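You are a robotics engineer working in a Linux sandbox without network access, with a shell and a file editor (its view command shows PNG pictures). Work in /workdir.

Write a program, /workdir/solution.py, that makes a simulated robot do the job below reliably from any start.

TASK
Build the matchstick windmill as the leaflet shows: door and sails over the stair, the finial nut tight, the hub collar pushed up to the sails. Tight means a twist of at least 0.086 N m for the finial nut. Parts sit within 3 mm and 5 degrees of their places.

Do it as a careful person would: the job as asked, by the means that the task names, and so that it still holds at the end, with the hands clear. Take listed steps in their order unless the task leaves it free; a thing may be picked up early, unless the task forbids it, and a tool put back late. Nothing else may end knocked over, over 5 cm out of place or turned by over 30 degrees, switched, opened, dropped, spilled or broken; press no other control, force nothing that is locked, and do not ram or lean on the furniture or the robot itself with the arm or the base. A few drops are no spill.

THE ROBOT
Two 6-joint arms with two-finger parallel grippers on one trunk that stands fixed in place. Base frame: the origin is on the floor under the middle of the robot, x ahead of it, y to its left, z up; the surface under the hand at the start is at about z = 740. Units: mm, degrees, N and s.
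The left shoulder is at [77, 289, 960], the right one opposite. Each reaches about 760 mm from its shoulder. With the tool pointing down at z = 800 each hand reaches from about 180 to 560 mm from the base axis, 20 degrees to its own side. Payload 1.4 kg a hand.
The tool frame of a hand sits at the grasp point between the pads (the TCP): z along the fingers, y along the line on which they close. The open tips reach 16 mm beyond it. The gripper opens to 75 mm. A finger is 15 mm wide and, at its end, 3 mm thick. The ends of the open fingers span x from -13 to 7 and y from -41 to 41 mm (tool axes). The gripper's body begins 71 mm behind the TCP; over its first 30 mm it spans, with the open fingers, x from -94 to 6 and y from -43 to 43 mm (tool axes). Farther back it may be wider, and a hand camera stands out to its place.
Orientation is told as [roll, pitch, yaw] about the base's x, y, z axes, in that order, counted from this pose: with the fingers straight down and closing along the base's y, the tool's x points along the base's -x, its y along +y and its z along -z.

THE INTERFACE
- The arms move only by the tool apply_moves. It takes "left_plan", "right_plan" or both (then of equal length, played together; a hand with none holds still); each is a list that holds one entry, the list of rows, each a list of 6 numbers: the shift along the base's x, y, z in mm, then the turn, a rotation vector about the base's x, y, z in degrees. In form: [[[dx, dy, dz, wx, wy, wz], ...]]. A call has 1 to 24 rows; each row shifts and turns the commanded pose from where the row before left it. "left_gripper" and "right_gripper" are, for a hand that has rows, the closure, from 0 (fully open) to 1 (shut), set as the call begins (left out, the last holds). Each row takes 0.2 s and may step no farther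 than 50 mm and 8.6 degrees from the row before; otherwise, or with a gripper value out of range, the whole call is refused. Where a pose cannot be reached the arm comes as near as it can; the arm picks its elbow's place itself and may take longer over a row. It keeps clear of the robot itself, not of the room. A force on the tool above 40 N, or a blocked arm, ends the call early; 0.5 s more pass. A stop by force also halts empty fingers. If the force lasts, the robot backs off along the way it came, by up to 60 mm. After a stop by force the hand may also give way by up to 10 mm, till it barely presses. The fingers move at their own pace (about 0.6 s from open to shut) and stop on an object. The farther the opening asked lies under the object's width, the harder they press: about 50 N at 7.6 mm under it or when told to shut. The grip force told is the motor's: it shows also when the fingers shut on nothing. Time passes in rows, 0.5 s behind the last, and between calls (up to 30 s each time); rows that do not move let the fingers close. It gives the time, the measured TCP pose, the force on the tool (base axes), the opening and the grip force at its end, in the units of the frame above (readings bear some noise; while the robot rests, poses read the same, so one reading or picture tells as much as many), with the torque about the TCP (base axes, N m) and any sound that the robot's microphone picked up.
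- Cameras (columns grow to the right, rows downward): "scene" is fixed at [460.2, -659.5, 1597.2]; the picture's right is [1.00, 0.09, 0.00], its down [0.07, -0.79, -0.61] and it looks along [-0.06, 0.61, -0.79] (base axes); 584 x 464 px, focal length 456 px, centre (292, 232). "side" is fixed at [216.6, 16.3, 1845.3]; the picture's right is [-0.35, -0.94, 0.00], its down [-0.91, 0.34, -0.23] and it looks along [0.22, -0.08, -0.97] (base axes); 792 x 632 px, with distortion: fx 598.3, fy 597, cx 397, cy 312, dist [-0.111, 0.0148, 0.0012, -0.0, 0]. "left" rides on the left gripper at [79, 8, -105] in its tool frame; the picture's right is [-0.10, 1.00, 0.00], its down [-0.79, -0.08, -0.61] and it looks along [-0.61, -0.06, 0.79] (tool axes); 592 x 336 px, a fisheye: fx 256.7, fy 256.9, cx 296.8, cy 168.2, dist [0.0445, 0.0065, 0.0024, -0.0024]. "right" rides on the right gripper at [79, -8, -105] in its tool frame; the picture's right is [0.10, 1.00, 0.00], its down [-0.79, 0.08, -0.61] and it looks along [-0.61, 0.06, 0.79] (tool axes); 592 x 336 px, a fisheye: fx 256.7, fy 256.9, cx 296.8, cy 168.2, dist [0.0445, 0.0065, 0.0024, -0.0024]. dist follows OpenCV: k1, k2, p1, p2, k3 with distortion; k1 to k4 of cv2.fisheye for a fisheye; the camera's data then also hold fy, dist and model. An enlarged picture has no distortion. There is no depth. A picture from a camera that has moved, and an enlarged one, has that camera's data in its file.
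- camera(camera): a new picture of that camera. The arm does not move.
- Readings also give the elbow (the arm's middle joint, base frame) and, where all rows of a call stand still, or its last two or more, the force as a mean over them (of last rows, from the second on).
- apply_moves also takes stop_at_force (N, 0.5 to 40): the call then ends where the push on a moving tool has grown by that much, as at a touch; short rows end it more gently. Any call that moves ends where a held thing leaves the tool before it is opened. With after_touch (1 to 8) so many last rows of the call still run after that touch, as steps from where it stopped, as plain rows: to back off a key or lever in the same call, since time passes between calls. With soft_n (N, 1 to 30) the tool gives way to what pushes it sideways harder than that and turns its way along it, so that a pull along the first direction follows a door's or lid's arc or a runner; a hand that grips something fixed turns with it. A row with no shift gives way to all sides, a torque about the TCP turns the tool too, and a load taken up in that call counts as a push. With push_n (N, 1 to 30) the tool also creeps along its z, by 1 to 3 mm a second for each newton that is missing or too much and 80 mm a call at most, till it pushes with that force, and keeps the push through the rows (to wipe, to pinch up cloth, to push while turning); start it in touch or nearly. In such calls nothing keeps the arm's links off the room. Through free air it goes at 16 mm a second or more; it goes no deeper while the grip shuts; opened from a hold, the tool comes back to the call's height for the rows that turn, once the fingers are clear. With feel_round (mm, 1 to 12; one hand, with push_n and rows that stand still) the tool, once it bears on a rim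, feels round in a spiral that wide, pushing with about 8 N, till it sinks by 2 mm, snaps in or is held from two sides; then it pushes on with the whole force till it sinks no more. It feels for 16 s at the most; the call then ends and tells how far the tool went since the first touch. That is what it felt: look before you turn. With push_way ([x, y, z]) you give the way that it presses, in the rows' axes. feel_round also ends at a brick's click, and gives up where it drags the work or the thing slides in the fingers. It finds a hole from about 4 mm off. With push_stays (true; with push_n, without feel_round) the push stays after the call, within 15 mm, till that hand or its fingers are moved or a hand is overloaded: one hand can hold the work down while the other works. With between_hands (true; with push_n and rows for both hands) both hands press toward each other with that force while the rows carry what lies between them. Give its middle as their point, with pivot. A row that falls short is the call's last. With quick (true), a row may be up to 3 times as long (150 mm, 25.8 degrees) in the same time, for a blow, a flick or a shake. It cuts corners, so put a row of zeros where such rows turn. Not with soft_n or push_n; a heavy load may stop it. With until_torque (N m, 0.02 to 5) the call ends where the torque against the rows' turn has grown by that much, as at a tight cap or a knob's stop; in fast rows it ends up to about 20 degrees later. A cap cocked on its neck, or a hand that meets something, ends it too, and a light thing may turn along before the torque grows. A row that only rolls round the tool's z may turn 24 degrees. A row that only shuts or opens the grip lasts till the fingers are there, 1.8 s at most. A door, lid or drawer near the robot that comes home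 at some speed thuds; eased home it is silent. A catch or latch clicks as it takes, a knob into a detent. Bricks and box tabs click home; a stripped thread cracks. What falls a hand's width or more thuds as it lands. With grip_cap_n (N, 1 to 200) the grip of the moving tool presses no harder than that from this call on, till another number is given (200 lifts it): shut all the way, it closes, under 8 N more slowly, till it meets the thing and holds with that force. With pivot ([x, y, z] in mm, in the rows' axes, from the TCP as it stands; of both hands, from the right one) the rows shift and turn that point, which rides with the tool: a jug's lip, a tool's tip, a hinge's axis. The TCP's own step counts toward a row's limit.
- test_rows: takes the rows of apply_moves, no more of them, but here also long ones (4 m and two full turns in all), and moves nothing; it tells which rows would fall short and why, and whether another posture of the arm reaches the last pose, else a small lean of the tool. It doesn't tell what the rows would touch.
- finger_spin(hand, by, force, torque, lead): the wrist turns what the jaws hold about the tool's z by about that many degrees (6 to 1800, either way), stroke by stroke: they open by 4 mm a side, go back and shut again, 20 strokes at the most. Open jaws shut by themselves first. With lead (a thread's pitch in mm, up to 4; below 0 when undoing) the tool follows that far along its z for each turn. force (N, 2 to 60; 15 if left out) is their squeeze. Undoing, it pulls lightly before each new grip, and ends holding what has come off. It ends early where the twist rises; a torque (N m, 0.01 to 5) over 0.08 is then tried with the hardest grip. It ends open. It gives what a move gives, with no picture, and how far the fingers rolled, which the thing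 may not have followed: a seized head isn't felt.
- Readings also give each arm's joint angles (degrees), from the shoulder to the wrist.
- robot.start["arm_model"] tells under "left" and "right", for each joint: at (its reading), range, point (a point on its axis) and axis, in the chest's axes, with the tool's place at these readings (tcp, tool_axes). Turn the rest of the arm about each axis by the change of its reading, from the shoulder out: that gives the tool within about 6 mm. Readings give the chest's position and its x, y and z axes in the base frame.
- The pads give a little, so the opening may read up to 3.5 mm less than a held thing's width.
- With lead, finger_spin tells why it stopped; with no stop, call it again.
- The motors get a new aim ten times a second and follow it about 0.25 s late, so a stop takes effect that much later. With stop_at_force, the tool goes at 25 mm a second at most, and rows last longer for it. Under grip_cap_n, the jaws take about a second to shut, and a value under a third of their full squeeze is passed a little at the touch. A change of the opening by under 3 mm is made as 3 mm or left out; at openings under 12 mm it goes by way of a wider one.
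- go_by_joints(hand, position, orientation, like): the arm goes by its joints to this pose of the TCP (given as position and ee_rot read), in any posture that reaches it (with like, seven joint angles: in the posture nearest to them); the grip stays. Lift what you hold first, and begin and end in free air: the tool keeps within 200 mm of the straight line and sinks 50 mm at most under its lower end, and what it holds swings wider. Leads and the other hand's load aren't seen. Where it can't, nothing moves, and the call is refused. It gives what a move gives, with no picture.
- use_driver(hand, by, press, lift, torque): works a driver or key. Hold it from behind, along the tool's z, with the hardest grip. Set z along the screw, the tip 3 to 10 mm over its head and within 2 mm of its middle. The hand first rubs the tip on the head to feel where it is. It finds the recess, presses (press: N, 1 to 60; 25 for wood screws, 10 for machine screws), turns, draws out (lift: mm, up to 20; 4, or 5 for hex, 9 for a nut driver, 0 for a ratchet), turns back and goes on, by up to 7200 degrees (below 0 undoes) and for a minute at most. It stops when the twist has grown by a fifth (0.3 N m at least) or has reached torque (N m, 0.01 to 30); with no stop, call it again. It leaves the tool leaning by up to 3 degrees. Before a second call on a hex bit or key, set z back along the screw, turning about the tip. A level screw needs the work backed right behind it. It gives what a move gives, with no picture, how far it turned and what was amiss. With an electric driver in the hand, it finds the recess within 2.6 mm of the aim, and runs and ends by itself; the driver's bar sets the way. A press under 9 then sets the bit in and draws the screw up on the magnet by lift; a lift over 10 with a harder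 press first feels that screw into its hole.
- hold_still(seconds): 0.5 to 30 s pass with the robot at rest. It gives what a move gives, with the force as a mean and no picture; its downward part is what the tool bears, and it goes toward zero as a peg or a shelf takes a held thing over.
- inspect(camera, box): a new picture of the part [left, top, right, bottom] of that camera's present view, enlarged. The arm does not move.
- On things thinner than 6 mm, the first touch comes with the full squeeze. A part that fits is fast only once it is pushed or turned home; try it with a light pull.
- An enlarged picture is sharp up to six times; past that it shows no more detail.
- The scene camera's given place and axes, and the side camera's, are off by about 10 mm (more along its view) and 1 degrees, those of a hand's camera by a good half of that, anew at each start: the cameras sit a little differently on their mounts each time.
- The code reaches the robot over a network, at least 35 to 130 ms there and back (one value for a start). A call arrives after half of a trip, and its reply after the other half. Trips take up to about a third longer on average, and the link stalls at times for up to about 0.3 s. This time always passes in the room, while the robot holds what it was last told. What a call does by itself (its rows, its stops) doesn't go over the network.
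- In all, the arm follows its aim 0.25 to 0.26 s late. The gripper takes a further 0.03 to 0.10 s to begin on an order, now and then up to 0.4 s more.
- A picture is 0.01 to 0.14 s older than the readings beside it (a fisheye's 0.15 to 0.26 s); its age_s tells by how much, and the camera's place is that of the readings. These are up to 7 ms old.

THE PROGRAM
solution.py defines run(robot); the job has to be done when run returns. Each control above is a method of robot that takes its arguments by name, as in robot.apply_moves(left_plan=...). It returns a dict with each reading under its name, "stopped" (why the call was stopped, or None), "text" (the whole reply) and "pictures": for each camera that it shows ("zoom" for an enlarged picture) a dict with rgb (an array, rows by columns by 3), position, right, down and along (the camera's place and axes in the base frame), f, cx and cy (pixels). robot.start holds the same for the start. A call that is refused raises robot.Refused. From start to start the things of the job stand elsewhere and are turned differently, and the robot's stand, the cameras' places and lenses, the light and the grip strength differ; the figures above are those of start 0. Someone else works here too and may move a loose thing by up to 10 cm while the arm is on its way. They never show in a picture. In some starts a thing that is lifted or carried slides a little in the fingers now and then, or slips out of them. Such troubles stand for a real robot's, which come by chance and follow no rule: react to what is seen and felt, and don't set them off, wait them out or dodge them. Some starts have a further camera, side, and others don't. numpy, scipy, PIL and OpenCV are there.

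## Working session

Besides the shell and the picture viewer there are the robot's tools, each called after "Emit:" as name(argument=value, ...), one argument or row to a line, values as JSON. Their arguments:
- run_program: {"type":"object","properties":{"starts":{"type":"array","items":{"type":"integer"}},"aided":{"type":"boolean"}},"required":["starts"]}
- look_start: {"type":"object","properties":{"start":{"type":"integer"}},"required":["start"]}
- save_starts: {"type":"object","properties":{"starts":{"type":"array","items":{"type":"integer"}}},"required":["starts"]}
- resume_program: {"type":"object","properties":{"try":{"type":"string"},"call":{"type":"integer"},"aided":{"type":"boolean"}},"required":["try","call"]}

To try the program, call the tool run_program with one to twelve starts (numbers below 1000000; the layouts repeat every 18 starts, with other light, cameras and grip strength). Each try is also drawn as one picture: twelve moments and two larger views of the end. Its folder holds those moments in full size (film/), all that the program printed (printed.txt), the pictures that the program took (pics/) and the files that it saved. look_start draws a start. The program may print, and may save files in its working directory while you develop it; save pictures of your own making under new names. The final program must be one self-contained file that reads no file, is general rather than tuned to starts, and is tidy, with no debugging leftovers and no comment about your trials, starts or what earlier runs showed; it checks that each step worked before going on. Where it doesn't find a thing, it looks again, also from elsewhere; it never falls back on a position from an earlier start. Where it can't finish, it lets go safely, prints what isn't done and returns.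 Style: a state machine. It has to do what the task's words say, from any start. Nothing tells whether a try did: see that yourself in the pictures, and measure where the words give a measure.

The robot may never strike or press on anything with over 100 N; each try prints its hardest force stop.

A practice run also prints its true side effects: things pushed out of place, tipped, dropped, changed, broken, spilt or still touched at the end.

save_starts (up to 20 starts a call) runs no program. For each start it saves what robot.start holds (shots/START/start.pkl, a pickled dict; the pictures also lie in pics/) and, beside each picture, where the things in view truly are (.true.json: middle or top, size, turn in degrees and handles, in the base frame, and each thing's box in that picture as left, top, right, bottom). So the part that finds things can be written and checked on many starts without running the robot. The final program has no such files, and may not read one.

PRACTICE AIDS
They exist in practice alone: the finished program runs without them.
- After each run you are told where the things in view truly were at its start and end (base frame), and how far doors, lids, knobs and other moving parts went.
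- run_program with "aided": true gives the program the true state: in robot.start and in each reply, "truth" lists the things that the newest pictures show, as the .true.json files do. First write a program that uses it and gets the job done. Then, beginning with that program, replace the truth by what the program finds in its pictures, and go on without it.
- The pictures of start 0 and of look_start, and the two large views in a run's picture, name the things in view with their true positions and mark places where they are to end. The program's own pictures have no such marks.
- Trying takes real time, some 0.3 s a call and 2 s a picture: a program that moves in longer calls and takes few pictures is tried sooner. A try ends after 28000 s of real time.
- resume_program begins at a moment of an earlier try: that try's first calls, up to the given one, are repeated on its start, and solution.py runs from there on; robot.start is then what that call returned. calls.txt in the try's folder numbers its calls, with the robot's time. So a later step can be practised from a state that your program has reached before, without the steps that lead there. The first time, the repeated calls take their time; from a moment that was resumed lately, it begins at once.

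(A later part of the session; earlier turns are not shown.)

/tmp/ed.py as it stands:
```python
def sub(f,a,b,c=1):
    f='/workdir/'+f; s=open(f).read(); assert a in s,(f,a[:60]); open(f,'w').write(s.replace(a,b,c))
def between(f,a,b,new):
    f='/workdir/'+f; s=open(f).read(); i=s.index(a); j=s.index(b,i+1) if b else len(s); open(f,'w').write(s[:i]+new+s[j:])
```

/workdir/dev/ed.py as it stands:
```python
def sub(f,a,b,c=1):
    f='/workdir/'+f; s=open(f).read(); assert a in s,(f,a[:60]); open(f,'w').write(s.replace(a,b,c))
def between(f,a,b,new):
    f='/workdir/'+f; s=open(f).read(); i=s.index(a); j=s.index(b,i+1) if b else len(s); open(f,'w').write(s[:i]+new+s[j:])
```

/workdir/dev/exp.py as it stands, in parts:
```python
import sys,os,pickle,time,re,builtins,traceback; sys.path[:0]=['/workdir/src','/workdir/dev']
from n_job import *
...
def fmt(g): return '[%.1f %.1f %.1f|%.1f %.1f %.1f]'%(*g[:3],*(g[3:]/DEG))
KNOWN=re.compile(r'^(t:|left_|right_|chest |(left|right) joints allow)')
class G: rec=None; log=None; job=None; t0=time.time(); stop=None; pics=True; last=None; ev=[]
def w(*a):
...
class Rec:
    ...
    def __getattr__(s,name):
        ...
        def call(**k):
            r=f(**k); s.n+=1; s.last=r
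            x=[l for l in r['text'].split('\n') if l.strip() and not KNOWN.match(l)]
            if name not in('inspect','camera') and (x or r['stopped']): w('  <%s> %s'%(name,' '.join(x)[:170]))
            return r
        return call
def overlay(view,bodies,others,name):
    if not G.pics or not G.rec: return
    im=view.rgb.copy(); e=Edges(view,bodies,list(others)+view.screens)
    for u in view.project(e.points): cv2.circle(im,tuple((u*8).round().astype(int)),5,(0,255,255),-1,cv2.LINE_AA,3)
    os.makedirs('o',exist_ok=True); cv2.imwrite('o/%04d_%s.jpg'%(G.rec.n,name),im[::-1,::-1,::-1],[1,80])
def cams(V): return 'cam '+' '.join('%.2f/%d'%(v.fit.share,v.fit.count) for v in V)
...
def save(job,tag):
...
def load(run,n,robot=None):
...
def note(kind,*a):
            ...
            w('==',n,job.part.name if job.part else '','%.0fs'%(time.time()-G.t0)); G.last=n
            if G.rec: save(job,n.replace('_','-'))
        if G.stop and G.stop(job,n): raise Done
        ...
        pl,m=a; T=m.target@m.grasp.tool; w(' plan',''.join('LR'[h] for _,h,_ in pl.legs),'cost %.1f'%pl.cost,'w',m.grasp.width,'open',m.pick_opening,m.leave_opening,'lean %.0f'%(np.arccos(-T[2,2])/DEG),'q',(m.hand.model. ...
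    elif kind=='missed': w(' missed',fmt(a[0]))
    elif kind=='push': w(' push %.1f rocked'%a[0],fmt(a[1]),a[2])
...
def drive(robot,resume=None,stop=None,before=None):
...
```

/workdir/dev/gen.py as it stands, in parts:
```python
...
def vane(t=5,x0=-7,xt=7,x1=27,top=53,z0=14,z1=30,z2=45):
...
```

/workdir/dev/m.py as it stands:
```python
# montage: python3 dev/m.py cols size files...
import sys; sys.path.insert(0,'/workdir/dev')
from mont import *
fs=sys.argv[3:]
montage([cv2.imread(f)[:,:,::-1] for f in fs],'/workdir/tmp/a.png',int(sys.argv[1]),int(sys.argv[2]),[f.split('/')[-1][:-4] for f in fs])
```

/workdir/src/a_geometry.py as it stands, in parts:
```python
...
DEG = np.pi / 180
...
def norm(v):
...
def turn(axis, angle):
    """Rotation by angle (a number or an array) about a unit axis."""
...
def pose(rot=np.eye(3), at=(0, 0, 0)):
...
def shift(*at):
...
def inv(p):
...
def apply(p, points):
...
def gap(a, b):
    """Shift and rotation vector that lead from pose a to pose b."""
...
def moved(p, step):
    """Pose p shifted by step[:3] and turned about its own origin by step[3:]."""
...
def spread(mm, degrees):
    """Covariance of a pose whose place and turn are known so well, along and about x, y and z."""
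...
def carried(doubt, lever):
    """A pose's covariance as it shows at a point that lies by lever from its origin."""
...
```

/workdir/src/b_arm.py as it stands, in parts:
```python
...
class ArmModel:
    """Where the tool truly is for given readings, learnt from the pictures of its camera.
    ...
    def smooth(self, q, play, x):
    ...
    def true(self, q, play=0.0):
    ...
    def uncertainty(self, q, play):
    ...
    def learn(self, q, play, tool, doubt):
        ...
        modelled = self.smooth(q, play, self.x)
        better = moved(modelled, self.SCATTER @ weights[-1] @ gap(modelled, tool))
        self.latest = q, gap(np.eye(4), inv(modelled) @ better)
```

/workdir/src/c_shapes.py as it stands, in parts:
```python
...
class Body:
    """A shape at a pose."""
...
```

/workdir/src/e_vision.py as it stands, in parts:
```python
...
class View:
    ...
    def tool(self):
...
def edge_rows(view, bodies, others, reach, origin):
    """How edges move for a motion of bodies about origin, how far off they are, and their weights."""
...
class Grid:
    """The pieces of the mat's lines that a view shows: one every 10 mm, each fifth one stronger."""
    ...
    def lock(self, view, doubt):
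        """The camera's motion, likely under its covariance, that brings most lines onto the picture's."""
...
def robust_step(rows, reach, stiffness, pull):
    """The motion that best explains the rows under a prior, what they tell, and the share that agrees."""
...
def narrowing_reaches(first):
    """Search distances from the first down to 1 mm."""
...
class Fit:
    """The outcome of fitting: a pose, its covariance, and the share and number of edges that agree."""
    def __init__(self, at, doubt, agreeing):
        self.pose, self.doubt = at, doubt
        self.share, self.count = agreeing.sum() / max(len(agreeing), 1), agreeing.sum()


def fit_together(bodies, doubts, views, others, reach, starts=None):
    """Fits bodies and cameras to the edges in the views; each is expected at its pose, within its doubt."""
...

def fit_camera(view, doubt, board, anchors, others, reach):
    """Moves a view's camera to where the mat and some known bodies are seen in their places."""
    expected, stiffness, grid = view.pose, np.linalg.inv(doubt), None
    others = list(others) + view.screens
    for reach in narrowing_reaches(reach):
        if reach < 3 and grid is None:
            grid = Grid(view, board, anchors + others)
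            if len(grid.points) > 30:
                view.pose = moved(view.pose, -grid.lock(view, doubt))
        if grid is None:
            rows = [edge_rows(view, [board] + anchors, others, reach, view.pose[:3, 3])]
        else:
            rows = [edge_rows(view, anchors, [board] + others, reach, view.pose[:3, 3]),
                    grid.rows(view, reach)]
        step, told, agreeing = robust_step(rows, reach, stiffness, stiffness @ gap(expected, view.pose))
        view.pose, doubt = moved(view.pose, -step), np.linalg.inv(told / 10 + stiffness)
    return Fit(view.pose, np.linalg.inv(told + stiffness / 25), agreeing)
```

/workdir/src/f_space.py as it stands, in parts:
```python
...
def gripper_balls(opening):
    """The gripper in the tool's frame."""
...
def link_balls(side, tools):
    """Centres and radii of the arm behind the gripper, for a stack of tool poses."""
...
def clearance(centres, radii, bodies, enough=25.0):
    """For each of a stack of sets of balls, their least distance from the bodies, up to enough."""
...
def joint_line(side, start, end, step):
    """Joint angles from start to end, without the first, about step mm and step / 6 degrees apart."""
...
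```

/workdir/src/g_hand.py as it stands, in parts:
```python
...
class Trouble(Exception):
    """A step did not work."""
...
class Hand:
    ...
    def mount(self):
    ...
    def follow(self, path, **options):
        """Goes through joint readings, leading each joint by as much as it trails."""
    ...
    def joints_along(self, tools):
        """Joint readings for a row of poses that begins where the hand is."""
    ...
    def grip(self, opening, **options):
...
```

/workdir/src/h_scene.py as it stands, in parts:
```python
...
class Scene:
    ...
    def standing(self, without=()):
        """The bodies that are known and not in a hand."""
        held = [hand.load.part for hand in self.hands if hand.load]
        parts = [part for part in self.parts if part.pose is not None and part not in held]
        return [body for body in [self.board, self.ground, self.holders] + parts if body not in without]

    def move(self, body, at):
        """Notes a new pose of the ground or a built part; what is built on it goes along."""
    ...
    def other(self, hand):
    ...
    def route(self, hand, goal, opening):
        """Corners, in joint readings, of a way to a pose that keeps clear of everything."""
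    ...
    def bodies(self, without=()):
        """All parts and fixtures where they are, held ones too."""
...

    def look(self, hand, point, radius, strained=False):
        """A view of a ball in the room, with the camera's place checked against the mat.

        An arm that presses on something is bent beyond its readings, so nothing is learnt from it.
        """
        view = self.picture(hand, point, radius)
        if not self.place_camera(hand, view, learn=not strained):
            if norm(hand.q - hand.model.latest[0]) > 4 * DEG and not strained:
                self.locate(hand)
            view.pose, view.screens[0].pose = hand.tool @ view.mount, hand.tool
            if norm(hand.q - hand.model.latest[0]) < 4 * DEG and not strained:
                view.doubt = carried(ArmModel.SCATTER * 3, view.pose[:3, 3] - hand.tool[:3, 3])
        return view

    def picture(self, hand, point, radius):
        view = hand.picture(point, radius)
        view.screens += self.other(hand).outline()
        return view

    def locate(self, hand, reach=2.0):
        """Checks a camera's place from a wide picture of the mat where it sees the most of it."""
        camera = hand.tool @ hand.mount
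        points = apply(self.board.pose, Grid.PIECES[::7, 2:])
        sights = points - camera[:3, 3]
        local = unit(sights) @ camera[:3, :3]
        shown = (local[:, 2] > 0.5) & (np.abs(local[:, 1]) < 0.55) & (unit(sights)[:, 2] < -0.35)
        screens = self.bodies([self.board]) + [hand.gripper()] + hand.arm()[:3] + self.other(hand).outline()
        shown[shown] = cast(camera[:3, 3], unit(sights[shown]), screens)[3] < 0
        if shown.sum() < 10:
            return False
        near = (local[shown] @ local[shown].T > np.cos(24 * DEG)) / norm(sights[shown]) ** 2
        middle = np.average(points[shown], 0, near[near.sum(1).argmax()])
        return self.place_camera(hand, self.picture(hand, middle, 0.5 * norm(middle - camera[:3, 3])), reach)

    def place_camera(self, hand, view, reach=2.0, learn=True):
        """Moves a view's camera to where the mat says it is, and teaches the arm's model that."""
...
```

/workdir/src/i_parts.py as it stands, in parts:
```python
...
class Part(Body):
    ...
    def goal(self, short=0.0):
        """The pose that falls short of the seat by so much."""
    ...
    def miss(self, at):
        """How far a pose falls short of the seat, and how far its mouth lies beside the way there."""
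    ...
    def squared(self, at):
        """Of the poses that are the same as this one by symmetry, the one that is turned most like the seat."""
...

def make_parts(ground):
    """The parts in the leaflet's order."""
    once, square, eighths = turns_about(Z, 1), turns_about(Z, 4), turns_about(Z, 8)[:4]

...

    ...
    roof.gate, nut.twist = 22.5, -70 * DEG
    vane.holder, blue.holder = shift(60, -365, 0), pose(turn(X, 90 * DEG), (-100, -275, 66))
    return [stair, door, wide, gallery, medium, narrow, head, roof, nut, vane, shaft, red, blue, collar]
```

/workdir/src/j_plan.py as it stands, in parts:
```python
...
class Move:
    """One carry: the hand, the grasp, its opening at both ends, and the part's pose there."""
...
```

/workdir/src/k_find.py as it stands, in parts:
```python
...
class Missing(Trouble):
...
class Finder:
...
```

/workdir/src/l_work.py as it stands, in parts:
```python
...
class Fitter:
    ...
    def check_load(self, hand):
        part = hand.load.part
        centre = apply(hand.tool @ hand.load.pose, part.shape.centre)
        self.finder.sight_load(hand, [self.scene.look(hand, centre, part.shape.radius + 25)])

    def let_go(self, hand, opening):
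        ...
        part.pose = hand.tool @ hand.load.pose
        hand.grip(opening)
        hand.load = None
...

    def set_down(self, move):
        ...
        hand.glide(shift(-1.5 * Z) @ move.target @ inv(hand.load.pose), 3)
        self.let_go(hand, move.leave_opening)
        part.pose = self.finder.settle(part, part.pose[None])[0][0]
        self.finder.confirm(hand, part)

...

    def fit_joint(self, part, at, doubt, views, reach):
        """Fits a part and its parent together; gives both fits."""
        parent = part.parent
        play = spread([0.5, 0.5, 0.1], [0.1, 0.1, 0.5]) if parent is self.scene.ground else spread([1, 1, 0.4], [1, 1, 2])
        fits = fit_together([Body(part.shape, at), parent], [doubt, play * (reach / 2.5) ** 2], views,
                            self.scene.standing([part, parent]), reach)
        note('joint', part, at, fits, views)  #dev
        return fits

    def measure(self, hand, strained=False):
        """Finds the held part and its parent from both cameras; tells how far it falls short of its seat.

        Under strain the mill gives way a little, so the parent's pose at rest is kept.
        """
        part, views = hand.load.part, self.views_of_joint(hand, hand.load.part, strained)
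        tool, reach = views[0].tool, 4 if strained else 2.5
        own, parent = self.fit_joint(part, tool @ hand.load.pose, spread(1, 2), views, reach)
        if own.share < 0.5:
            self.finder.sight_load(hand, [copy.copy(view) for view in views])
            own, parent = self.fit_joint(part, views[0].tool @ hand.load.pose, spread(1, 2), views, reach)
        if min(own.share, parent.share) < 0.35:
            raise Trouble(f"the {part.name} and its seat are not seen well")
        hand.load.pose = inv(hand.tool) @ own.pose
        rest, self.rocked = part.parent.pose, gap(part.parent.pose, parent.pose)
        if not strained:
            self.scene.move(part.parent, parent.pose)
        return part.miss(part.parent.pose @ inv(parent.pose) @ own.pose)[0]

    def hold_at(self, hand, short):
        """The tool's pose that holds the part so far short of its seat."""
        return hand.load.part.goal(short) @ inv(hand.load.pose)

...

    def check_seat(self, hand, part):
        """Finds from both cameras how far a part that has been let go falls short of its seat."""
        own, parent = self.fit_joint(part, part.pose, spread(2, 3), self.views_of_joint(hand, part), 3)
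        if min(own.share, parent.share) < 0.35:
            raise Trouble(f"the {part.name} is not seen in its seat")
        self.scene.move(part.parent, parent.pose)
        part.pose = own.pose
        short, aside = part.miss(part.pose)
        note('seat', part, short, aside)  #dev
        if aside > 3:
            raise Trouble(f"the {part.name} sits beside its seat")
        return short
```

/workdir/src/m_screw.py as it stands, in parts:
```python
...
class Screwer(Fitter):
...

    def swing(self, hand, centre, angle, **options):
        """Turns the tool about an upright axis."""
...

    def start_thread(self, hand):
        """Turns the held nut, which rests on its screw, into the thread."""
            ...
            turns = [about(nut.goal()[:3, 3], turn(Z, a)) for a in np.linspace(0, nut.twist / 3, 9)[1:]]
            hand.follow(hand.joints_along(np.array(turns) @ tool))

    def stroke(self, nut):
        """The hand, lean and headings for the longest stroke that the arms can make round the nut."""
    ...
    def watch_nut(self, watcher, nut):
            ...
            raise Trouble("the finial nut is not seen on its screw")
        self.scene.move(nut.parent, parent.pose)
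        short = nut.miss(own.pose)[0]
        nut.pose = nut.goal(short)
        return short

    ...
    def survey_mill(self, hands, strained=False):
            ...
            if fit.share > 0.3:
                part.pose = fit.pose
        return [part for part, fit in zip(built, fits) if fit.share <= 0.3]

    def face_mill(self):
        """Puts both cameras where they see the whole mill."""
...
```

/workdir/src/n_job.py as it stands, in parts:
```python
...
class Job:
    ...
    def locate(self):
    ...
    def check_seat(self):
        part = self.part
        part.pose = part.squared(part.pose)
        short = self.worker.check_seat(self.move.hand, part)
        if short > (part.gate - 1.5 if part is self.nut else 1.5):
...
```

View /workdir/tmp/a.png

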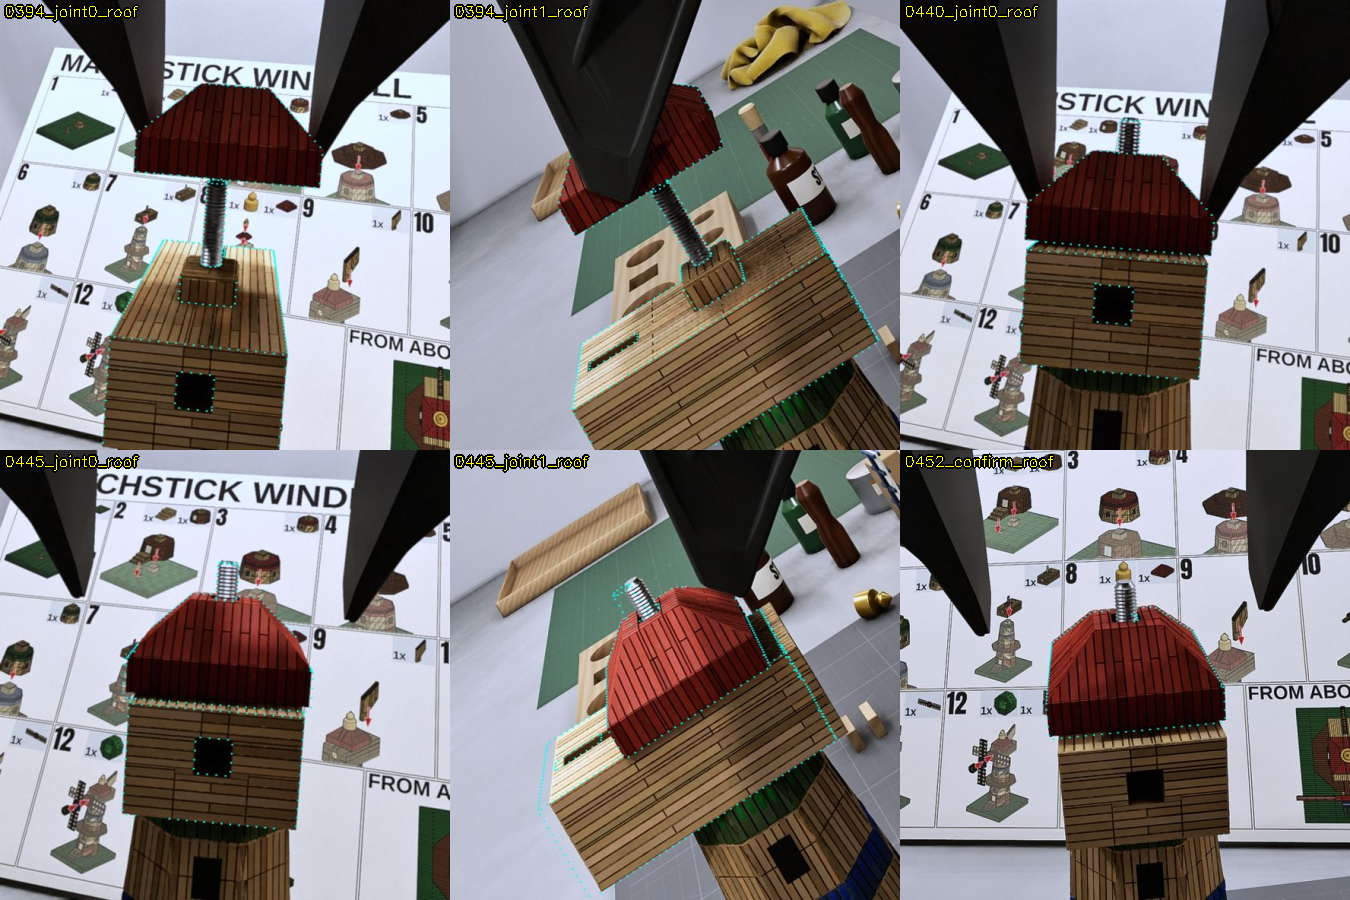

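```bash
cd /workdir; cat > /tmp/e.py <<'EOF'
import sys; sys.path.insert(0,'/workdir/dev')
from ed import *
sub('src/b_arm.py','''        better = moved(modelled, self.SCATTER @ weights[-1] @ gap(modelled, tool))
        self.latest = q, gap(np.eye(4), inv(modelled) @ better)''','''        self.correct(q, play, moved(modelled, self.SCATTER @ weights[-1] @ gap(modelled, tool)))

    def correct(self, q, play, tool):
        """Makes the model give a pose at some readings, and nearly so round them."""
        self.latest = q, gap(np.eye(4), inv(self.smooth(q, play, self.x)) @ tool)

    def is_checked(self, q):
        return norm(q - self.latest[0]) < 4 * DEG''')
sub('src/e_vision.py','''        self.share, self.count = agreeing.sum() / max(len(agreeing), 1), agreeing.sum()''',
'''        self.count, self.expected = agreeing.sum(), len(agreeing)
        self.share = self.count / max(self.expected, 1)''')
between('src/e_vision.py','def fit_camera(',None,'''def fit_camera(view, doubt, board, anchors, others, reach):
    """Moves a view's camera to where some known bodies and the mat, if one is given, are seen in their places."""
    expected, stiffness, grid = view.pose, np.linalg.inv(doubt), None
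    others = list(others) + view.screens
    for reach in narrowing_reaches(reach):
        if board and reach < 3 and grid is None:
            grid = Grid(view, board, anchors + others)
            if len(grid.points) > 30:
                view.pose = moved(view.pose, -grid.lock(view, doubt))
        if grid is None:
            rows = [edge_rows(view, [board] * bool(board) + anchors, others, reach, view.pose[:3, 3])]
        else:
            rows = [edge_rows(view, anchors, [board] + others, reach, view.pose[:3, 3]),
                    grid.rows(view, reach)]
        step, told, agreeing = robust_step(rows, reach, stiffness, stiffness @ gap(expected, view.pose))
        view.pose, doubt = moved(view.pose, -step), np.linalg.inv(told / 10 + stiffness)
    return Fit(view.pose, np.linalg.inv(told + stiffness / 25), agreeing)
''')
between('src/h_scene.py','    def look(self, hand','    def picture(self','''    def look(self, hand, point, radius, strained=False):
        """A view of a ball in the room, with the camera's place checked against the mat or else the mill.

        An arm that presses on something is bent beyond its readings, so nothing is learnt from it.
        """
        view = self.picture(hand, point, radius)
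        if not self.place_camera(hand, view, learn=not strained):
            if not strained and not hand.model.is_checked(hand.q):
                self.locate(hand)
            view.pose, lever = hand.tool @ view.mount, hand.tool[:3, :3] @ view.mount[:3, 3]
            view.doubt = carried(3 * ArmModel.SCATTER, lever)
            if strained or not hand.model.is_checked(hand.q):
                view.doubt = carried(2 * hand.model.uncertainty(hand.q, hand.play) + 12 * ArmModel.SCATTER, lever)
                if self.place_by_mill(view) and not strained:
                    hand.model.correct(hand.q, hand.play, view.tool)
            view.screens[0].pose = view.tool
        return view

    def place_by_mill(self, view):
        """Moves a view's camera to where the built parts say it is; tells whether they do."""
        built, expected = [part for part in self.parts if part.built], view.pose
        fit = fit_camera(view, view.doubt, None, built + [self.ground], self.bodies(built + [self.ground]), 6)
        note('bymill', fit, gap(expected @ inv(view.mount), view.tool))  #dev
        if fit.share > 0.5 and fit.count > 40:
            return True
        view.pose = expected
        return False

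    def adopt(self, hands, views):
        """Takes over for the arms' models where a fit has put their cameras."""
        for hand, view in zip(hands, views):
            hand.model.correct(hand.q, hand.play, view.tool)

''')
between('src/l_work.py','    def fit_joint(','    def hold_at(','''    def fit_joint(self, part, at, doubt, views, reach):
        """Fits a part and its parent together; gives both fits."""
        parent = part.parent
        play = spread([0.5, 0.5, 0.1], [0.1, 0.1, 0.5]) if parent is self.scene.ground else spread([1, 1, 0.4], [1, 1, 2])
        fits = fit_together([Body(part.shape, at), parent], [doubt, play * (reach / 2.5) ** 2], views,
                            self.scene.standing([part, parent]), reach)
        note('joint', part, at, fits, views)  #dev
        return fits

    def measure(self, hand, strained=False):
        """Finds the held part and its parent from both cameras; tells how far it falls short of its seat.

        Under strain the mill gives way a little, so the parent's pose at rest is kept.
        """
        part, views = hand.load.part, self.views_of_joint(hand, hand.load.part, strained)
        reach = 4 if strained else 2.5
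        own, parent = self.fit_joint(part, views[0].tool @ hand.load.pose, spread(1, 2), views, reach)
        if own.share < 0.5:
            self.finder.sight_load(hand, [copy.copy(view) for view in views])
            own, parent = self.fit_joint(part, views[0].tool @ hand.load.pose, spread(1, 2), views, reach)
        if min(own.share, parent.share) < 0.35:
            raise Trouble(f"the {part.name} and its seat are not seen well")
        hand.load.pose, self.rocked = inv(views[0].tool) @ own.pose, gap(part.parent.pose, parent.pose)
        if not strained:
            self.scene.move(part.parent, parent.pose)
            self.scene.adopt([hand, self.scene.other(hand)], views)
        part.pose = part.parent.pose @ inv(parent.pose) @ own.pose
        return part.miss(part.pose)[0]

''')
sub('src/l_work.py','''        part = hand.load.part
        part.pose = hand.tool @ hand.load.pose
        hand.grip(opening)''','''        hand.grip(opening)''')
sub('src/l_work.py','''        self.let_go(hand, move.leave_opening)
        part.pose = self.finder.settle(part, part.pose[None])[0][0]''','''        part.pose = self.finder.settle(part, (hand.tool @ hand.load.pose)[None])[0][0]
        self.let_go(hand, move.leave_opening)''')
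between('src/l_work.py','    def check_seat(',None,'''    def check_seat(self, hand, part):
        """Finds from both cameras how far a part that has been let go falls short of its seat."""
        views, tries = self.views_of_joint(hand, part), []
        for short in (max(part.miss(part.pose)[0], 0), *np.arange(0, part.depth + 2, 4)):
            own_views = [copy.copy(view) for view in views]
            tries.append((*self.fit_joint(part, part.goal(short), spread(1.5, 3), own_views, 3), own_views))
            if tries[-1][0].share > 0.7:
                break
        own, parent, views = max(tries, key=lambda fits: fits[0].share)
        if min(own.share, parent.share) < 0.35:
            raise Missing(part)
        self.scene.move(part.parent, parent.pose)
        self.scene.adopt([hand, self.scene.other(hand)], views)
        part.pose = own.pose
        note('seat', part, *part.miss(part.pose))  #dev
        return part.miss(part.pose)[0]
''')
sub('src/m_screw.py','''            hand.follow(hand.joints_along(np.array(turns) @ tool))
''','''            hand.follow(hand.joints_along(np.array(turns) @ tool))
        nut.pose = hand.tool @ hand.load.pose
''')
sub('src/m_screw.py','''        self.scene.move(nut.parent, parent.pose)
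        short''','''        self.scene.move(nut.parent, parent.pose)
        self.scene.adopt([watcher], views)
        short''')
between('src/m_screw.py','    def swing(','    def start_thread','')
sub('src/m_screw.py','''                part.pose = fit.pose
        return [part for part, fit in zip(built, fits) if fit.share <= 0.3]''','''                part.pose = fit.pose
        if not strained:
            scene.adopt(hands, views)
        return [part for part, fit in zip(built, fits) if fit.share <= 0.3 and fit.expected > 15]''')
sub('src/n_job.py','''        part = self.part
        part.pose = part.squared(part.pose)
        short''','''        part = self.part
        short''')
sub('dev/exp.py',"    elif kind=='missed'","    elif kind=='bymill': a[0].expected and w(' bymill %.2f/%d'%(a[0].share,a[0].count),fmt(a[1]))\n    elif kind=='missed'")
EOF
python3 /tmp/e.py; grep -n "squared" src/*.py
cat > solution.py <<'EOF'
import sys; sys.path.insert(0,'/workdir/dev')
from exp import *
def run(robot): drive(robot,resume=('037_start8',383),stop=lambda j,n: n=='recover' and len(G.ev)>2)
EOF
ls runs/037_start8/ck | grep 038
```

```text
src/i_parts.py:156:    def squared(self, at):
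0383_plan.pkl
0383_present.pkl
```

Emit:
resume_program(
  try="037_start8",
  call=383,
)

```text
start 8: the program ran to its end; ended at 743 s after 64 calls; force stops 0; side effects: none; picture: runs/038_start8/film.png
truly, at the start (base frame, mm): door tier middle [338.0, 213.0, 772.0], turned 113.0 degrees; wide tier middle [442.0, 317.0, 772.0], turned -56.0 degrees; mill gallery middle [448.0, 430.0, 766.0], turned 123.0 degrees; medium tier middle [351.0, 120.0, 772.0], turned 105.0 degrees; narrow tier middle [521.0, 237.0, 772.0], turned 30.0 degrees; door stair middle [357.0, 335.0, 758.0], turned 143.0 degrees; mill head middle [621.0, -282.0, 781.0], turned 69.0 degrees; mill roof middle [510.0, -335.0, 763.0], turned 17.0 degrees; tail vane middle [543.0, -285.0, 778.0], turned -90.0 degrees; wind shaft middle [400.0, -60.0, 760.0], turned -90.0 degrees; sail arm middle [337.0, -5.0, 764.0], turned 104.0 degrees; sail arm middle [374.0, -195.0, 818.0], turned 17.0 degrees; hub collar middle [374.0, -290.0, 763.0], turned -90.0 degrees; finial nut middle [401.0, -329.0, 761.0], turned 139.0 degrees; windmill kit board middle [474.0, 80.0, 759.0], turned -90.0 degrees; mill ground middle [489.0, 80.0, 763.0], turned -90.0 degrees
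truly, at the end (base frame, mm): door tier middle [481.0, 74.0, 784.0], turned -92.0 degrees; wide tier middle [481.0, 73.0, 814.0], turned -2.0 degrees; mill gallery middle [480.0, 73.0, 838.0], turned 88.0 degrees; medium tier middle [480.0, 73.0, 862.0], turned 88.0 degrees; narrow tier middle [480.0, 73.0, 892.0], turned -3.0 degrees; door stair middle [433.0, 76.0, 770.0], turned -92.0 degrees; mill head middle [487.0, 72.0, 931.0], turned -93.0 degrees; mill roof middle [479.0, 73.0, 939.0], turned -3.0 degrees; tail vane middle [513.0, -293.0, 778.0], turned -92.0 degrees; wind shaft middle [375.0, -66.0, 760.0], turned -93.0 degrees; sail arm middle [316.0, -5.0, 764.0], turned 102.0 degrees; sail arm middle [349.0, -197.0, 818.0], turned 178.0 degrees; hub collar middle [316.0, -293.0, 758.0], turned -70.0 degrees; finial nut middle [369.0, -329.0, 760.0], turned 46.0 degrees; burnisher middle [389.0, -482.0, 779.0], turned -90.0 degrees; rubbing cork middle [319.0, -482.0, 771.0], turned -90.0 degrees
setback: the finial nut lies otherwise than was thought
setback: the finial nut lies otherwise than was thought
setback: the finial nut is not where it was
stopped at recover finial nut
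calls 447 592s
```

```bash
cd /workdir; cut -c1-170 runs/038_start8/log.txt | head -90; tail -3 runs/038_start8/calls.txt | cut -c1-200
```

```text
383 == plan roof 462s
383  plan R cost 7.6 w 44 open None 60 lean 49 q [ 47.  45.  58.  40. 122.  41.]
383 == present roof 462s
391  load [-1.1 -0.2 0.6|0.2 -0.6 0.3] s0.98 c2.2 n1 cam 0.00/0 0.84/37
391 == join roof 482s
394  joint own [0.3 -1.0 0.2|0.0 0.0 -0.0] 1.00 par [-0.3 1.1 -0.2|-0.2 -0.0 0.1] 0.83 cam 0.00/0 0.83/34
397  peck 0 23.4 22.5 [-2.7 -3.2  2.1]
400  joint own [-0.2 -0.4 -1.7|-0.4 0.1 -0.3] 0.99 par [0.1 0.0 0.5|-0.0 -0.2 0.1] 0.83 cam 0.00/0 0.80/39
401  peck 1 13.6 22.5 [-4.8 -6.5 -2.1]
402  bymill 0.75/148 [0.0 0.4 3.8|0.1 -0.2 0.0]
403  joint own [-0.5 0.0 -0.4|-0.1 0.2 0.7] 0.64 par [0.2 -0.2 0.1|-0.1 -0.1 0.2] 0.75 cam 0.00/0 0.85/74
405  bymill 0.76/130 [0.2 -0.3 1.4|-0.3 0.0 -0.3]
406  joint own [0.1 -0.3 0.3|0.5 -0.7 -0.3] 0.91 par [-0.3 -0.0 -0.1|0.2 0.0 0.0] 0.91 cam 0.00/0 0.82/107
406  push 0.5 rocked [-0.3 -0.0 -0.1|0.2 0.0 0.0] [4.6 5.9 2.8]
408 == check_seat roof 508s
411  joint own [0.2 -0.3 -0.5|-0.2 0.0 -1.0] 0.95 par [0.0 -0.6 -0.0|0.1 0.1 -1.2] 0.90 cam 0.00/0 0.79/98
411  seat 0.0 aside 0.4 abs [-0.3 -0.4 -0.1|-0.2 -0.1 -1.2]
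411 == locate finial nut 510s
411 == plan finial nut 510s
411  plan R cost 15.9 w 17.8 open 33.8 33.8 lean 70 q [ 33.  28. 100. -15.  64.  -4.]
411 == take finial nut 511s
418  confirm [0.0 0.2 -0.0|-0.0 -0.0 -0.2] s0.00 c-2.4 cam 0.56/23
418  seen finial nut [ -83.9 -427.7    3.2] up [0.45, 0.89, 0.08] s0.81 c1.7 lead 4.0 n1
418 !! the finial nut lies otherwise than was thought confirm<take<take<run
418 == recover finial nut 529s
420 == locate finial nut 533s
423  seen finial nut [-101.9 -410.9    9.1] up [0.99, -0.12, 0.0] s0.81 c1.7 lead 3.2 n1
428  seen finial nut [ -99.9 -408.1    7.7] up [0.97, 0.25, -0.01] s0.51 c1.2 lead 3.1 n2
428 == plan finial nut 553s
428  plan R cost 18.3 w 17.8 open 33.8 33.8 lean 80 q [ 28.  34. 101. -29.  43.  -5.]
428 == take finial nut 554s
435  confirm [-0.3 -0.2 0.0|0.0 0.0 -0.6] s0.18 c0.6 cam 0.44/12
435  seen finial nut [-105.1 -410.     9.4] up [0.89, 0.45, -0.01] s0.95 c2.0 lead 6.8 n1
435 !! the finial nut lies otherwise than was thought confirm<take<take<run
435 == recover finial nut 568s
437 == locate finial nut 569s
442  seen finial nut [ -86.8 -443.4   -3. ] up [0.97, -0.26, -0.0] s0.47 c2.0 lead 0.3 n1
447 !! the finial nut is not where it was examine<locate<run
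447 == recover finial nut 592s
445 742.4 s apply_moves
446 742.6 s inspect
447 742.8 s inspect
```

View /workdir/runs/038_start8/film.png

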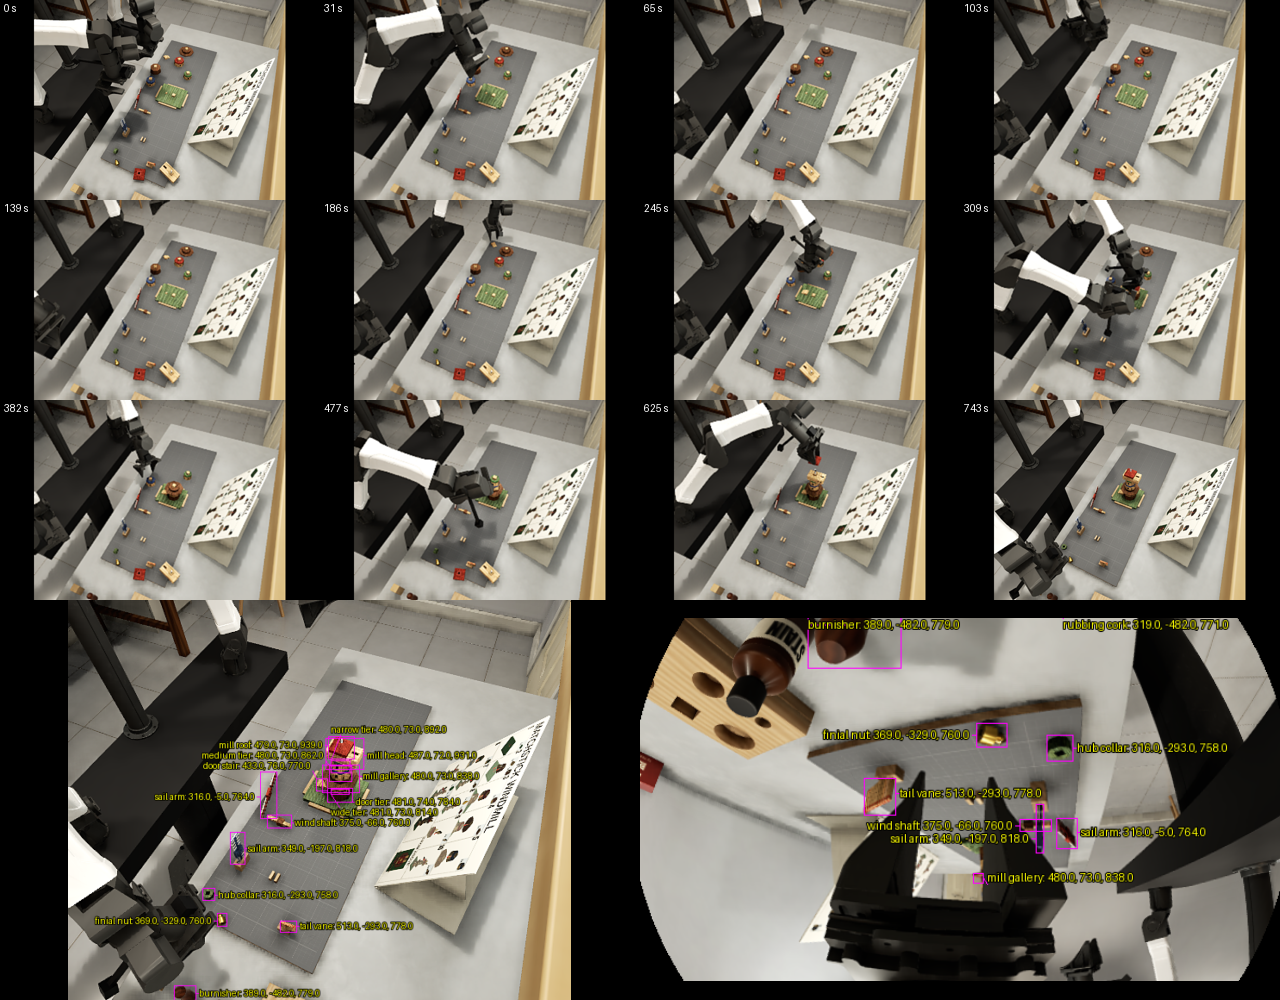

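```bash
cd /workdir/runs/038_start8; sed -n '408,422p' calls.txt | cut -c1-100; ls film; cd o; python3 /workdir/dev/m.py 3 450 0418_confirm_fini.jpg 0423_seen_fini.jpg 0428_seen* 0435_confirm* 0435_seen* 0442_seen*; cd /workdir; export OMP_NUM_THREADS=1 OPENBLAS_NUM_THREADS=1; cat > /tmp/a.py <<'EOF'
import sys; sys.path.insert(0,'/workdir/dev')
from exp import *
import glob
for f in ['0411_take','0418_recover','0420_locate','0428_take','0435_recover']:
    d=pickle.load(open(f'/workdir/runs/038_start8/ck/{f}.pkl','rb'))
    r=d['R'][1]; print(f,r['right_position'],r['right_ee_rot'],r['right_ft_force'],r['right_joint angles'],d['board'][:3,3])
EOF
python3 /tmp/a.py
```

```text
408 650.7 s apply_moves
409 650.8 s inspect
410 651.0 s inspect
411 651.2 s inspect
412 657.5 s apply_moves
413 658.5 s apply_moves
414 660.4 s apply_moves
415 665.9 s apply_moves
416 668.2 s apply_moves
417 668.4 s inspect
418 668.5 s inspect
419 670.0 s go_by_joints
420 670.9 s go_by_joints
421 676.7 s apply_moves
422 679.7 s apply_moves
00_0s.png
01_31s.png
02_65s.png
03_103s.png
04_139s.png
05_186s.png
06_245s.png
07_309s.png
08_382s.png
09_477s.png
10_625s.png
11_743s.png
0411_take [465.9, 77.5, 958.7] [5.3, -46.5, -7.3] [3.8, 6.5, 0.7] [49.9, 41.4, 0.0, 60.6, 43.7, 123.9, 44.2] [456.1  81.5 752. ]
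0418_recover [456.8, -264.0, 816.0] [-4.4, 18.8, 118.9] [7.8, 15.4, 5.2] [18.4, 29.6, 0.0, 112.7, 29.6, 107.5, -102.5] [456.1  81.5 752. ]
0420_locate [460.5, -259.1, 817.4] [-5.7, 18.2, 118.7] [1.5, 0.1, 1.0] [18.6, 29.5, 0.0, 112.4, 29.0, 106.8, -102.3] [456.1  81.5 752. ]
0428_take [256.9, -397.4, 1009.4] [1.7, -8.0, -29.5] [-0.9, -1.4, -1.5] [-27.8, -8.8, 0.0, 105.2, 75.6, 88.5, 1.7] [456.1  81.5 752. ]
0435_recover [378.9, -321.2, 804.1] [18.3, 9.8, 110.9] [-0.2, -0.5, 1.7] [10.4, 34.6, 0.0, 106.9, 55.1, 102.5, -97.1] [456.1  81.5 752. ]
```

View /workdir/tmp/a.png

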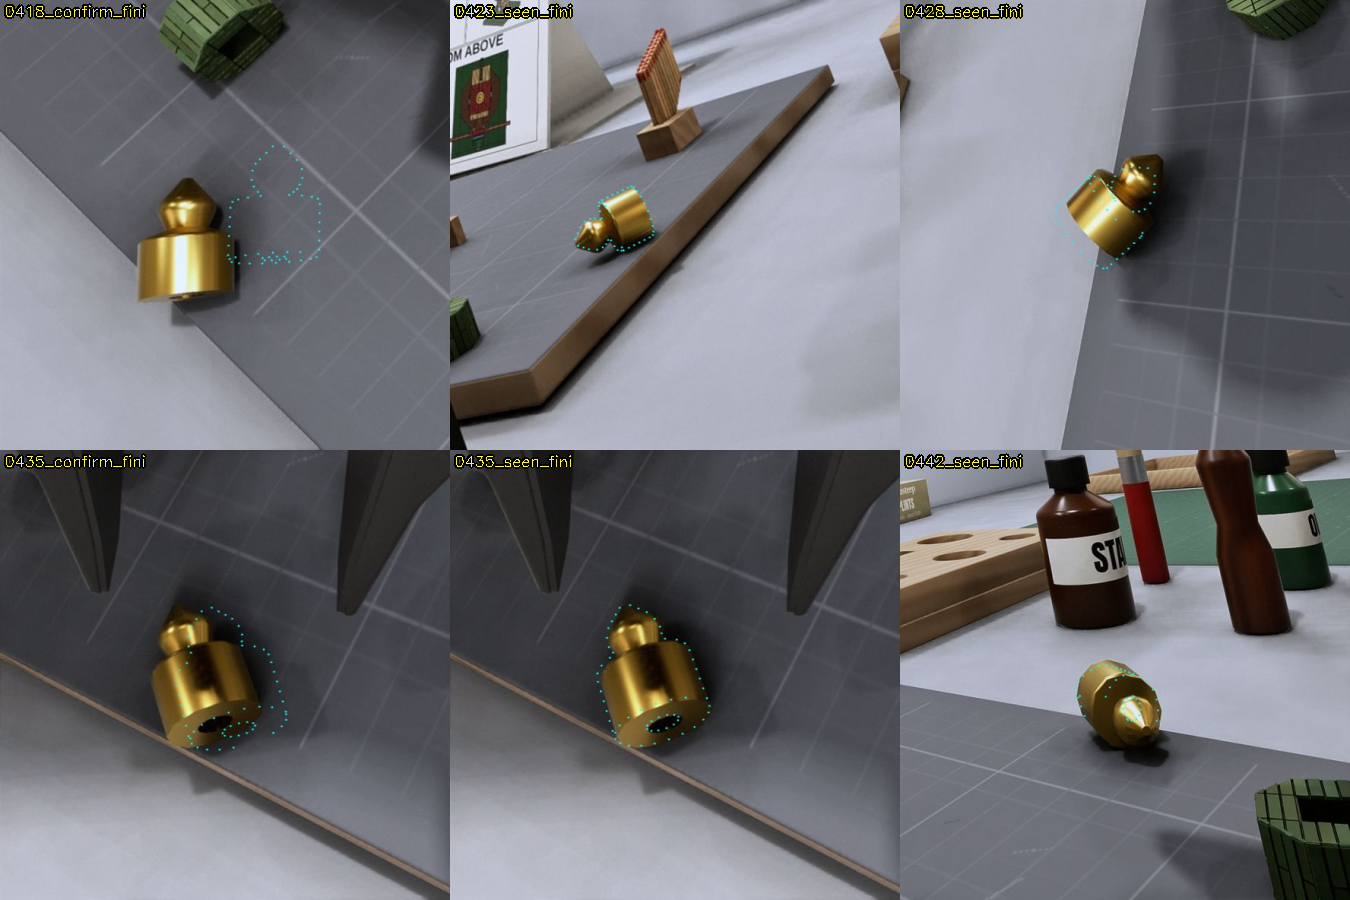

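```bash
cd /workdir; grep -m16 seen runs/037_start8/log.txt | cut -c1-150; export OMP_NUM_THREADS=1 OPENBLAS_NUM_THREADS=1; cat > /tmp/a.py <<'EOF'
import sys; sys.path.insert(0,'/workdir/dev')
from exp import *
job,st=load('038_start8',411)
S=job.scene; H=S.hands[1]
d=pickle.load(open('/workdir/runs/038_start8/ck/0411_take.pkl','rb')); m=d['move']; m=Move(S.hands[m[0]],*m[1:])
goal=m.source@m.grasp.tool@shift(0,0,-BACK_OFF)
r=S.route(H,goal,m.pick_opening); print(H.q/DEG,[x/DEG for x in r])
path=[H.q]
for c in r: path.extend(joint_line(H.side,path[-1],c,25))
T=H.model.true(np.array(path))
balls=gripper_balls(m.pick_opening)
for t in T[-10:]:
    c,rad=link_balls(H.side,t[None]); c=np.concatenate([c,apply(t[None],balls[:,:3])],1); rad=np.r_[rad,balls[:,3]]
    print(t[:3,3],{(b.name if hasattr(b,'name') else 'x'):round(v) for b in S.standing() if (v:=clearance(c,rad,[b],60)[0])<60})
EOF
python3 /tmp/a.py
```

```text
53  seen tail vane [  69.8 -365.1   26.2] up [0.0, 0.0, 1.0] s0.50 c1.3 lead inf n3
53  seen gallery [-25.9 350.2  14.3] up [0.0, -0.0, 1.0] s0.89 c2.2 lead 17.0 n3
53  seen door tier [-135.7  133.1   20. ] up [-0.0, 0.0, 1.0] s0.91 c2.2 lead 8.2 n3
53  seen wide tier [-31.8 237.3  20.5] up [-0.0, -0.0, 1.0] s0.98 c2.2 lead 30.5 n2
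53  seen medium tier [-122.9   40.2   20.8] up [-0.0, 0.0, 1.0] s0.96 c1.8 lead 34.8 n2
53  seen head [ 147.3 -362.2   27.9] up [-0.01, -0.0, 1.0] s0.93 c2.0 lead 53.5 n4
53  seen narrow tier [ 47.3 157.2  20.6] up [-0.0, 0.0, 1.0] s0.99 c1.7 lead 76.7 n5
53  seen roof [  36.9 -414.7   10.5] up [0.01, 0.03, 1.0] s0.93 c2.3 lead 50.5 n2
53  seen red sail [-136.9  -84.9   12.5] up [-0.01, 0.01, 1.0] s0.65 c1.1 lead 212.0 n3
53  seen wind shaft [ -73.4 -139.9    7.9] up [0.0, 1.0, -0.0] s0.95 c2.0 lead 28.6 n3
53  seen stair [-117.1  255.6    6.5] up [-0.0, 0.0, 1.0] s0.95 c2.0 lead 24.6 n2
53  seen hub collar [-100.  -369.8   11. ] up [0.0, 1.0, 0.0] s0.90 c0.9 lead 2.9 n2
53  seen finial nut [ -73.1 -409.2    8.4] up [1.0, 0.0, -0.02] s0.67 c1.9 lead 3.7 n1
100  seen stair [-118.3  375.8    6.6] up [-0.0, 0.0, 1.0] s1.00 c1.7 lead 5.1 n1
506  seen roof [ -6.5 540.   -0.9] up [-0.0, 0.0, 1.0] s0.48 c2.3 lead 1.4 n1
[ 49.9  41.4  60.6  43.6 123.8  44.1] [array([ 50.5,  26.5,  84.4,  35.1, 124.1,  44.7]), array([  15.4,   30.9,  116.4,   41.3,  113.9, -107.5]), array([  15.4,   30.9,  116.4,   41.3,  113.9, -107.5])]
[ 407.6 -260.4  842.2] {'x': 48, 'hub collar': 49}
[ 405.4 -267.   838.5] {'x': 49, 'hub collar': 46}
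[ 403.  -273.4  834.6] {'x': 49, 'finial nut': 58, 'hub collar': 43}
[ 400.4 -279.5  830.6] {'x': 45, 'finial nut': 51, 'hub collar': 40}
[ 397.5 -285.4  826.5] {'x': 43, 'finial nut': 46, 'hub collar': 37}
[ 394.4 -291.1  822.3] {'x': 41, 'finial nut': 41, 'hub collar': 33}
[ 391.  -296.5  818.1] {'x': 39, 'finial nut': 35, 'hub collar': 31}
[ 387.3 -301.6  813.8] {'x': 35, 'finial nut': 31, 'hub collar': 29}
[ 383.4 -306.5  809.4] {'x': 35, 'finial nut': 28, 'hub collar': 23}
[ 383.4 -306.5  809.4] {'x': 35, 'finial nut': 28, 'hub collar': 23}
```

```bash
cd /workdir; cat > /tmp/e.py <<'EOF'
import sys; sys.path.insert(0,'/workdir/dev')
from ed import *
sub('dev/exp.py',"""            r=f(**k); s.n+=1; s.last=r
""","""            r=f(**k); s.n+=1; s.last=r
            if not G.offline:
                os.makedirs('r',exist_ok=True); d=dict(r); d['pictures']={c:dict(p,rgb=cv2.imencode('.png',np.asarray(p['rgb']),[16,1])[1]) for c,p in r.get('pictures',{}).items()}
                pickle.dump((name,k,d),open('r/%04d.pkl'%s.n,'wb'))
                if name=='apply_moves':
                    h='left' if 'left_plan' in k else 'right'; F=np.array(r[h+'_ft_force'])
                    if norm(F)>14: w('  <force>',h,F)
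""")
sub('dev/exp.py',"class G: rec=None;","class G: offline=False; rec=None;")
sub('dev/exp.py',"if G.rec: save(job,n.replace('_','-'))","if G.rec and not G.offline: save(job,n.replace('_','-'))")
sub('dev/exp.py',"os.makedirs('o',exist_ok=True); cv2.imwrite('o/%04d_%s.jpg'%(G.rec.n,name)","o='/workdir/tmp/o' if G.offline else 'o'; os.makedirs(o,exist_ok=True); cv2.imwrite(o+'/%04d_%s.jpg'%(G.rec.n,name)")
open('/workdir/dev/exp.py','a').write('''class Replay:
    Refused=KeyError
    def __init__(s,run,n): s.run=run; s.n=n; s.start=None
    def __getattr__(s,name):
        def call(**k):
            s.n+=1; f=f'/workdir/runs/{s.run}/r/{s.n:04d}.pkl'
            if not os.path.exists(f) or s.n>G.until: raise Done
            nm,kk,d=pickle.load(open(f,'rb'))
            if nm!=name: print('diverged at',s.n,nm,name); raise Done
            for p in d['pictures'].values(): p['rgb']=cv2.imdecode(p['rgb'],1)
            return d
        return call
def replay(run,n,until=1e9,state=None,stop=None):
    """runs the job offline from checkpoint n on the recorded replies"""
    G.offline=True; G.until=until; G.stop=stop; job,st=load(run,n,Replay(run,n))
    try: job.run(getattr(job,state) if state else st)
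    except Done: pass
    return job
''')
sub('src/h_scene.py','''        parts = [part for part in self.parts if part.pose is not None and part not in held]
''','''        parts = [part if part.pose is not None else Body(part.shape, self.board.pose @ part.holder)
                 for part in self.parts if part not in [*held, *without] and (part.pose is not None or part.in_holder)]
''')
sub('src/i_parts.py','''    vane.holder, blue.holder = shift(60, -365, 0), pose(turn(X, 90 * DEG), (-100, -275, 66))
''','''    vane.holder, blue.holder = shift(60, -365, 0), pose(turn(X, 90 * DEG), (-100, -275, 66))
    vane.in_holder = blue.in_holder = True
''')
between('src/i_parts.py','    def squared(','\ndef make_parts','')
EOF
python3 /tmp/e.py; sed -n 150,160p src/i_parts.py
cat > solution.py <<'EOF'
import sys; sys.path.insert(0,'/workdir/dev')
from exp import *
def run(robot): drive(robot,stop=lambda j,n: n=='recover' and len(G.ev)>5)
EOF
sed -n '/^53 /,/^101 /p' runs/037_start8/log.txt | grep -v seen | cut -c1-150 | head
```

```text
    def miss(self, at):
        """How far a pose falls short of the seat, and how far its mouth lies beside the way there."""
        off = (apply(at, self.mouth) - apply(self.goal(), self.mouth)) @ self.parent.pose[:3, :3]
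        return -off @ self.way, norm(np.cross(off, self.way))


def make_parts(ground):
    """The parts in the leaflet's order."""
    once, square, eighths = turns_about(Z, 1), turns_about(Z, 4), turns_about(Z, 8)[:4]

79 == locate stair 138s
79 == plan stair 138s
79  plan L cost 19.6 w 24 open 40 40 lean 10 q [27. 50. 77. 45. 92. 27.]
79 == take stair 138s
85  confirm [-0.0 -0.1 -0.0|0.0 -0.0 -0.1] s0.99 c2.3 cam 0.78/54
86  missed [0.4 2.4 -3.2|-0.5 0.1 0.1]
87  closed 23.3 24
89  load [-5.3 -19.6 -17.9|-45.9 12.9 1.5] s0.85 c2.5 n5 cam 0.76/60
89 == plan stair 152s
89  plan LL cost 18.1 w 24 open None 40 lean 38 q [-55.  47. 100.  50.  54.  60.]
```

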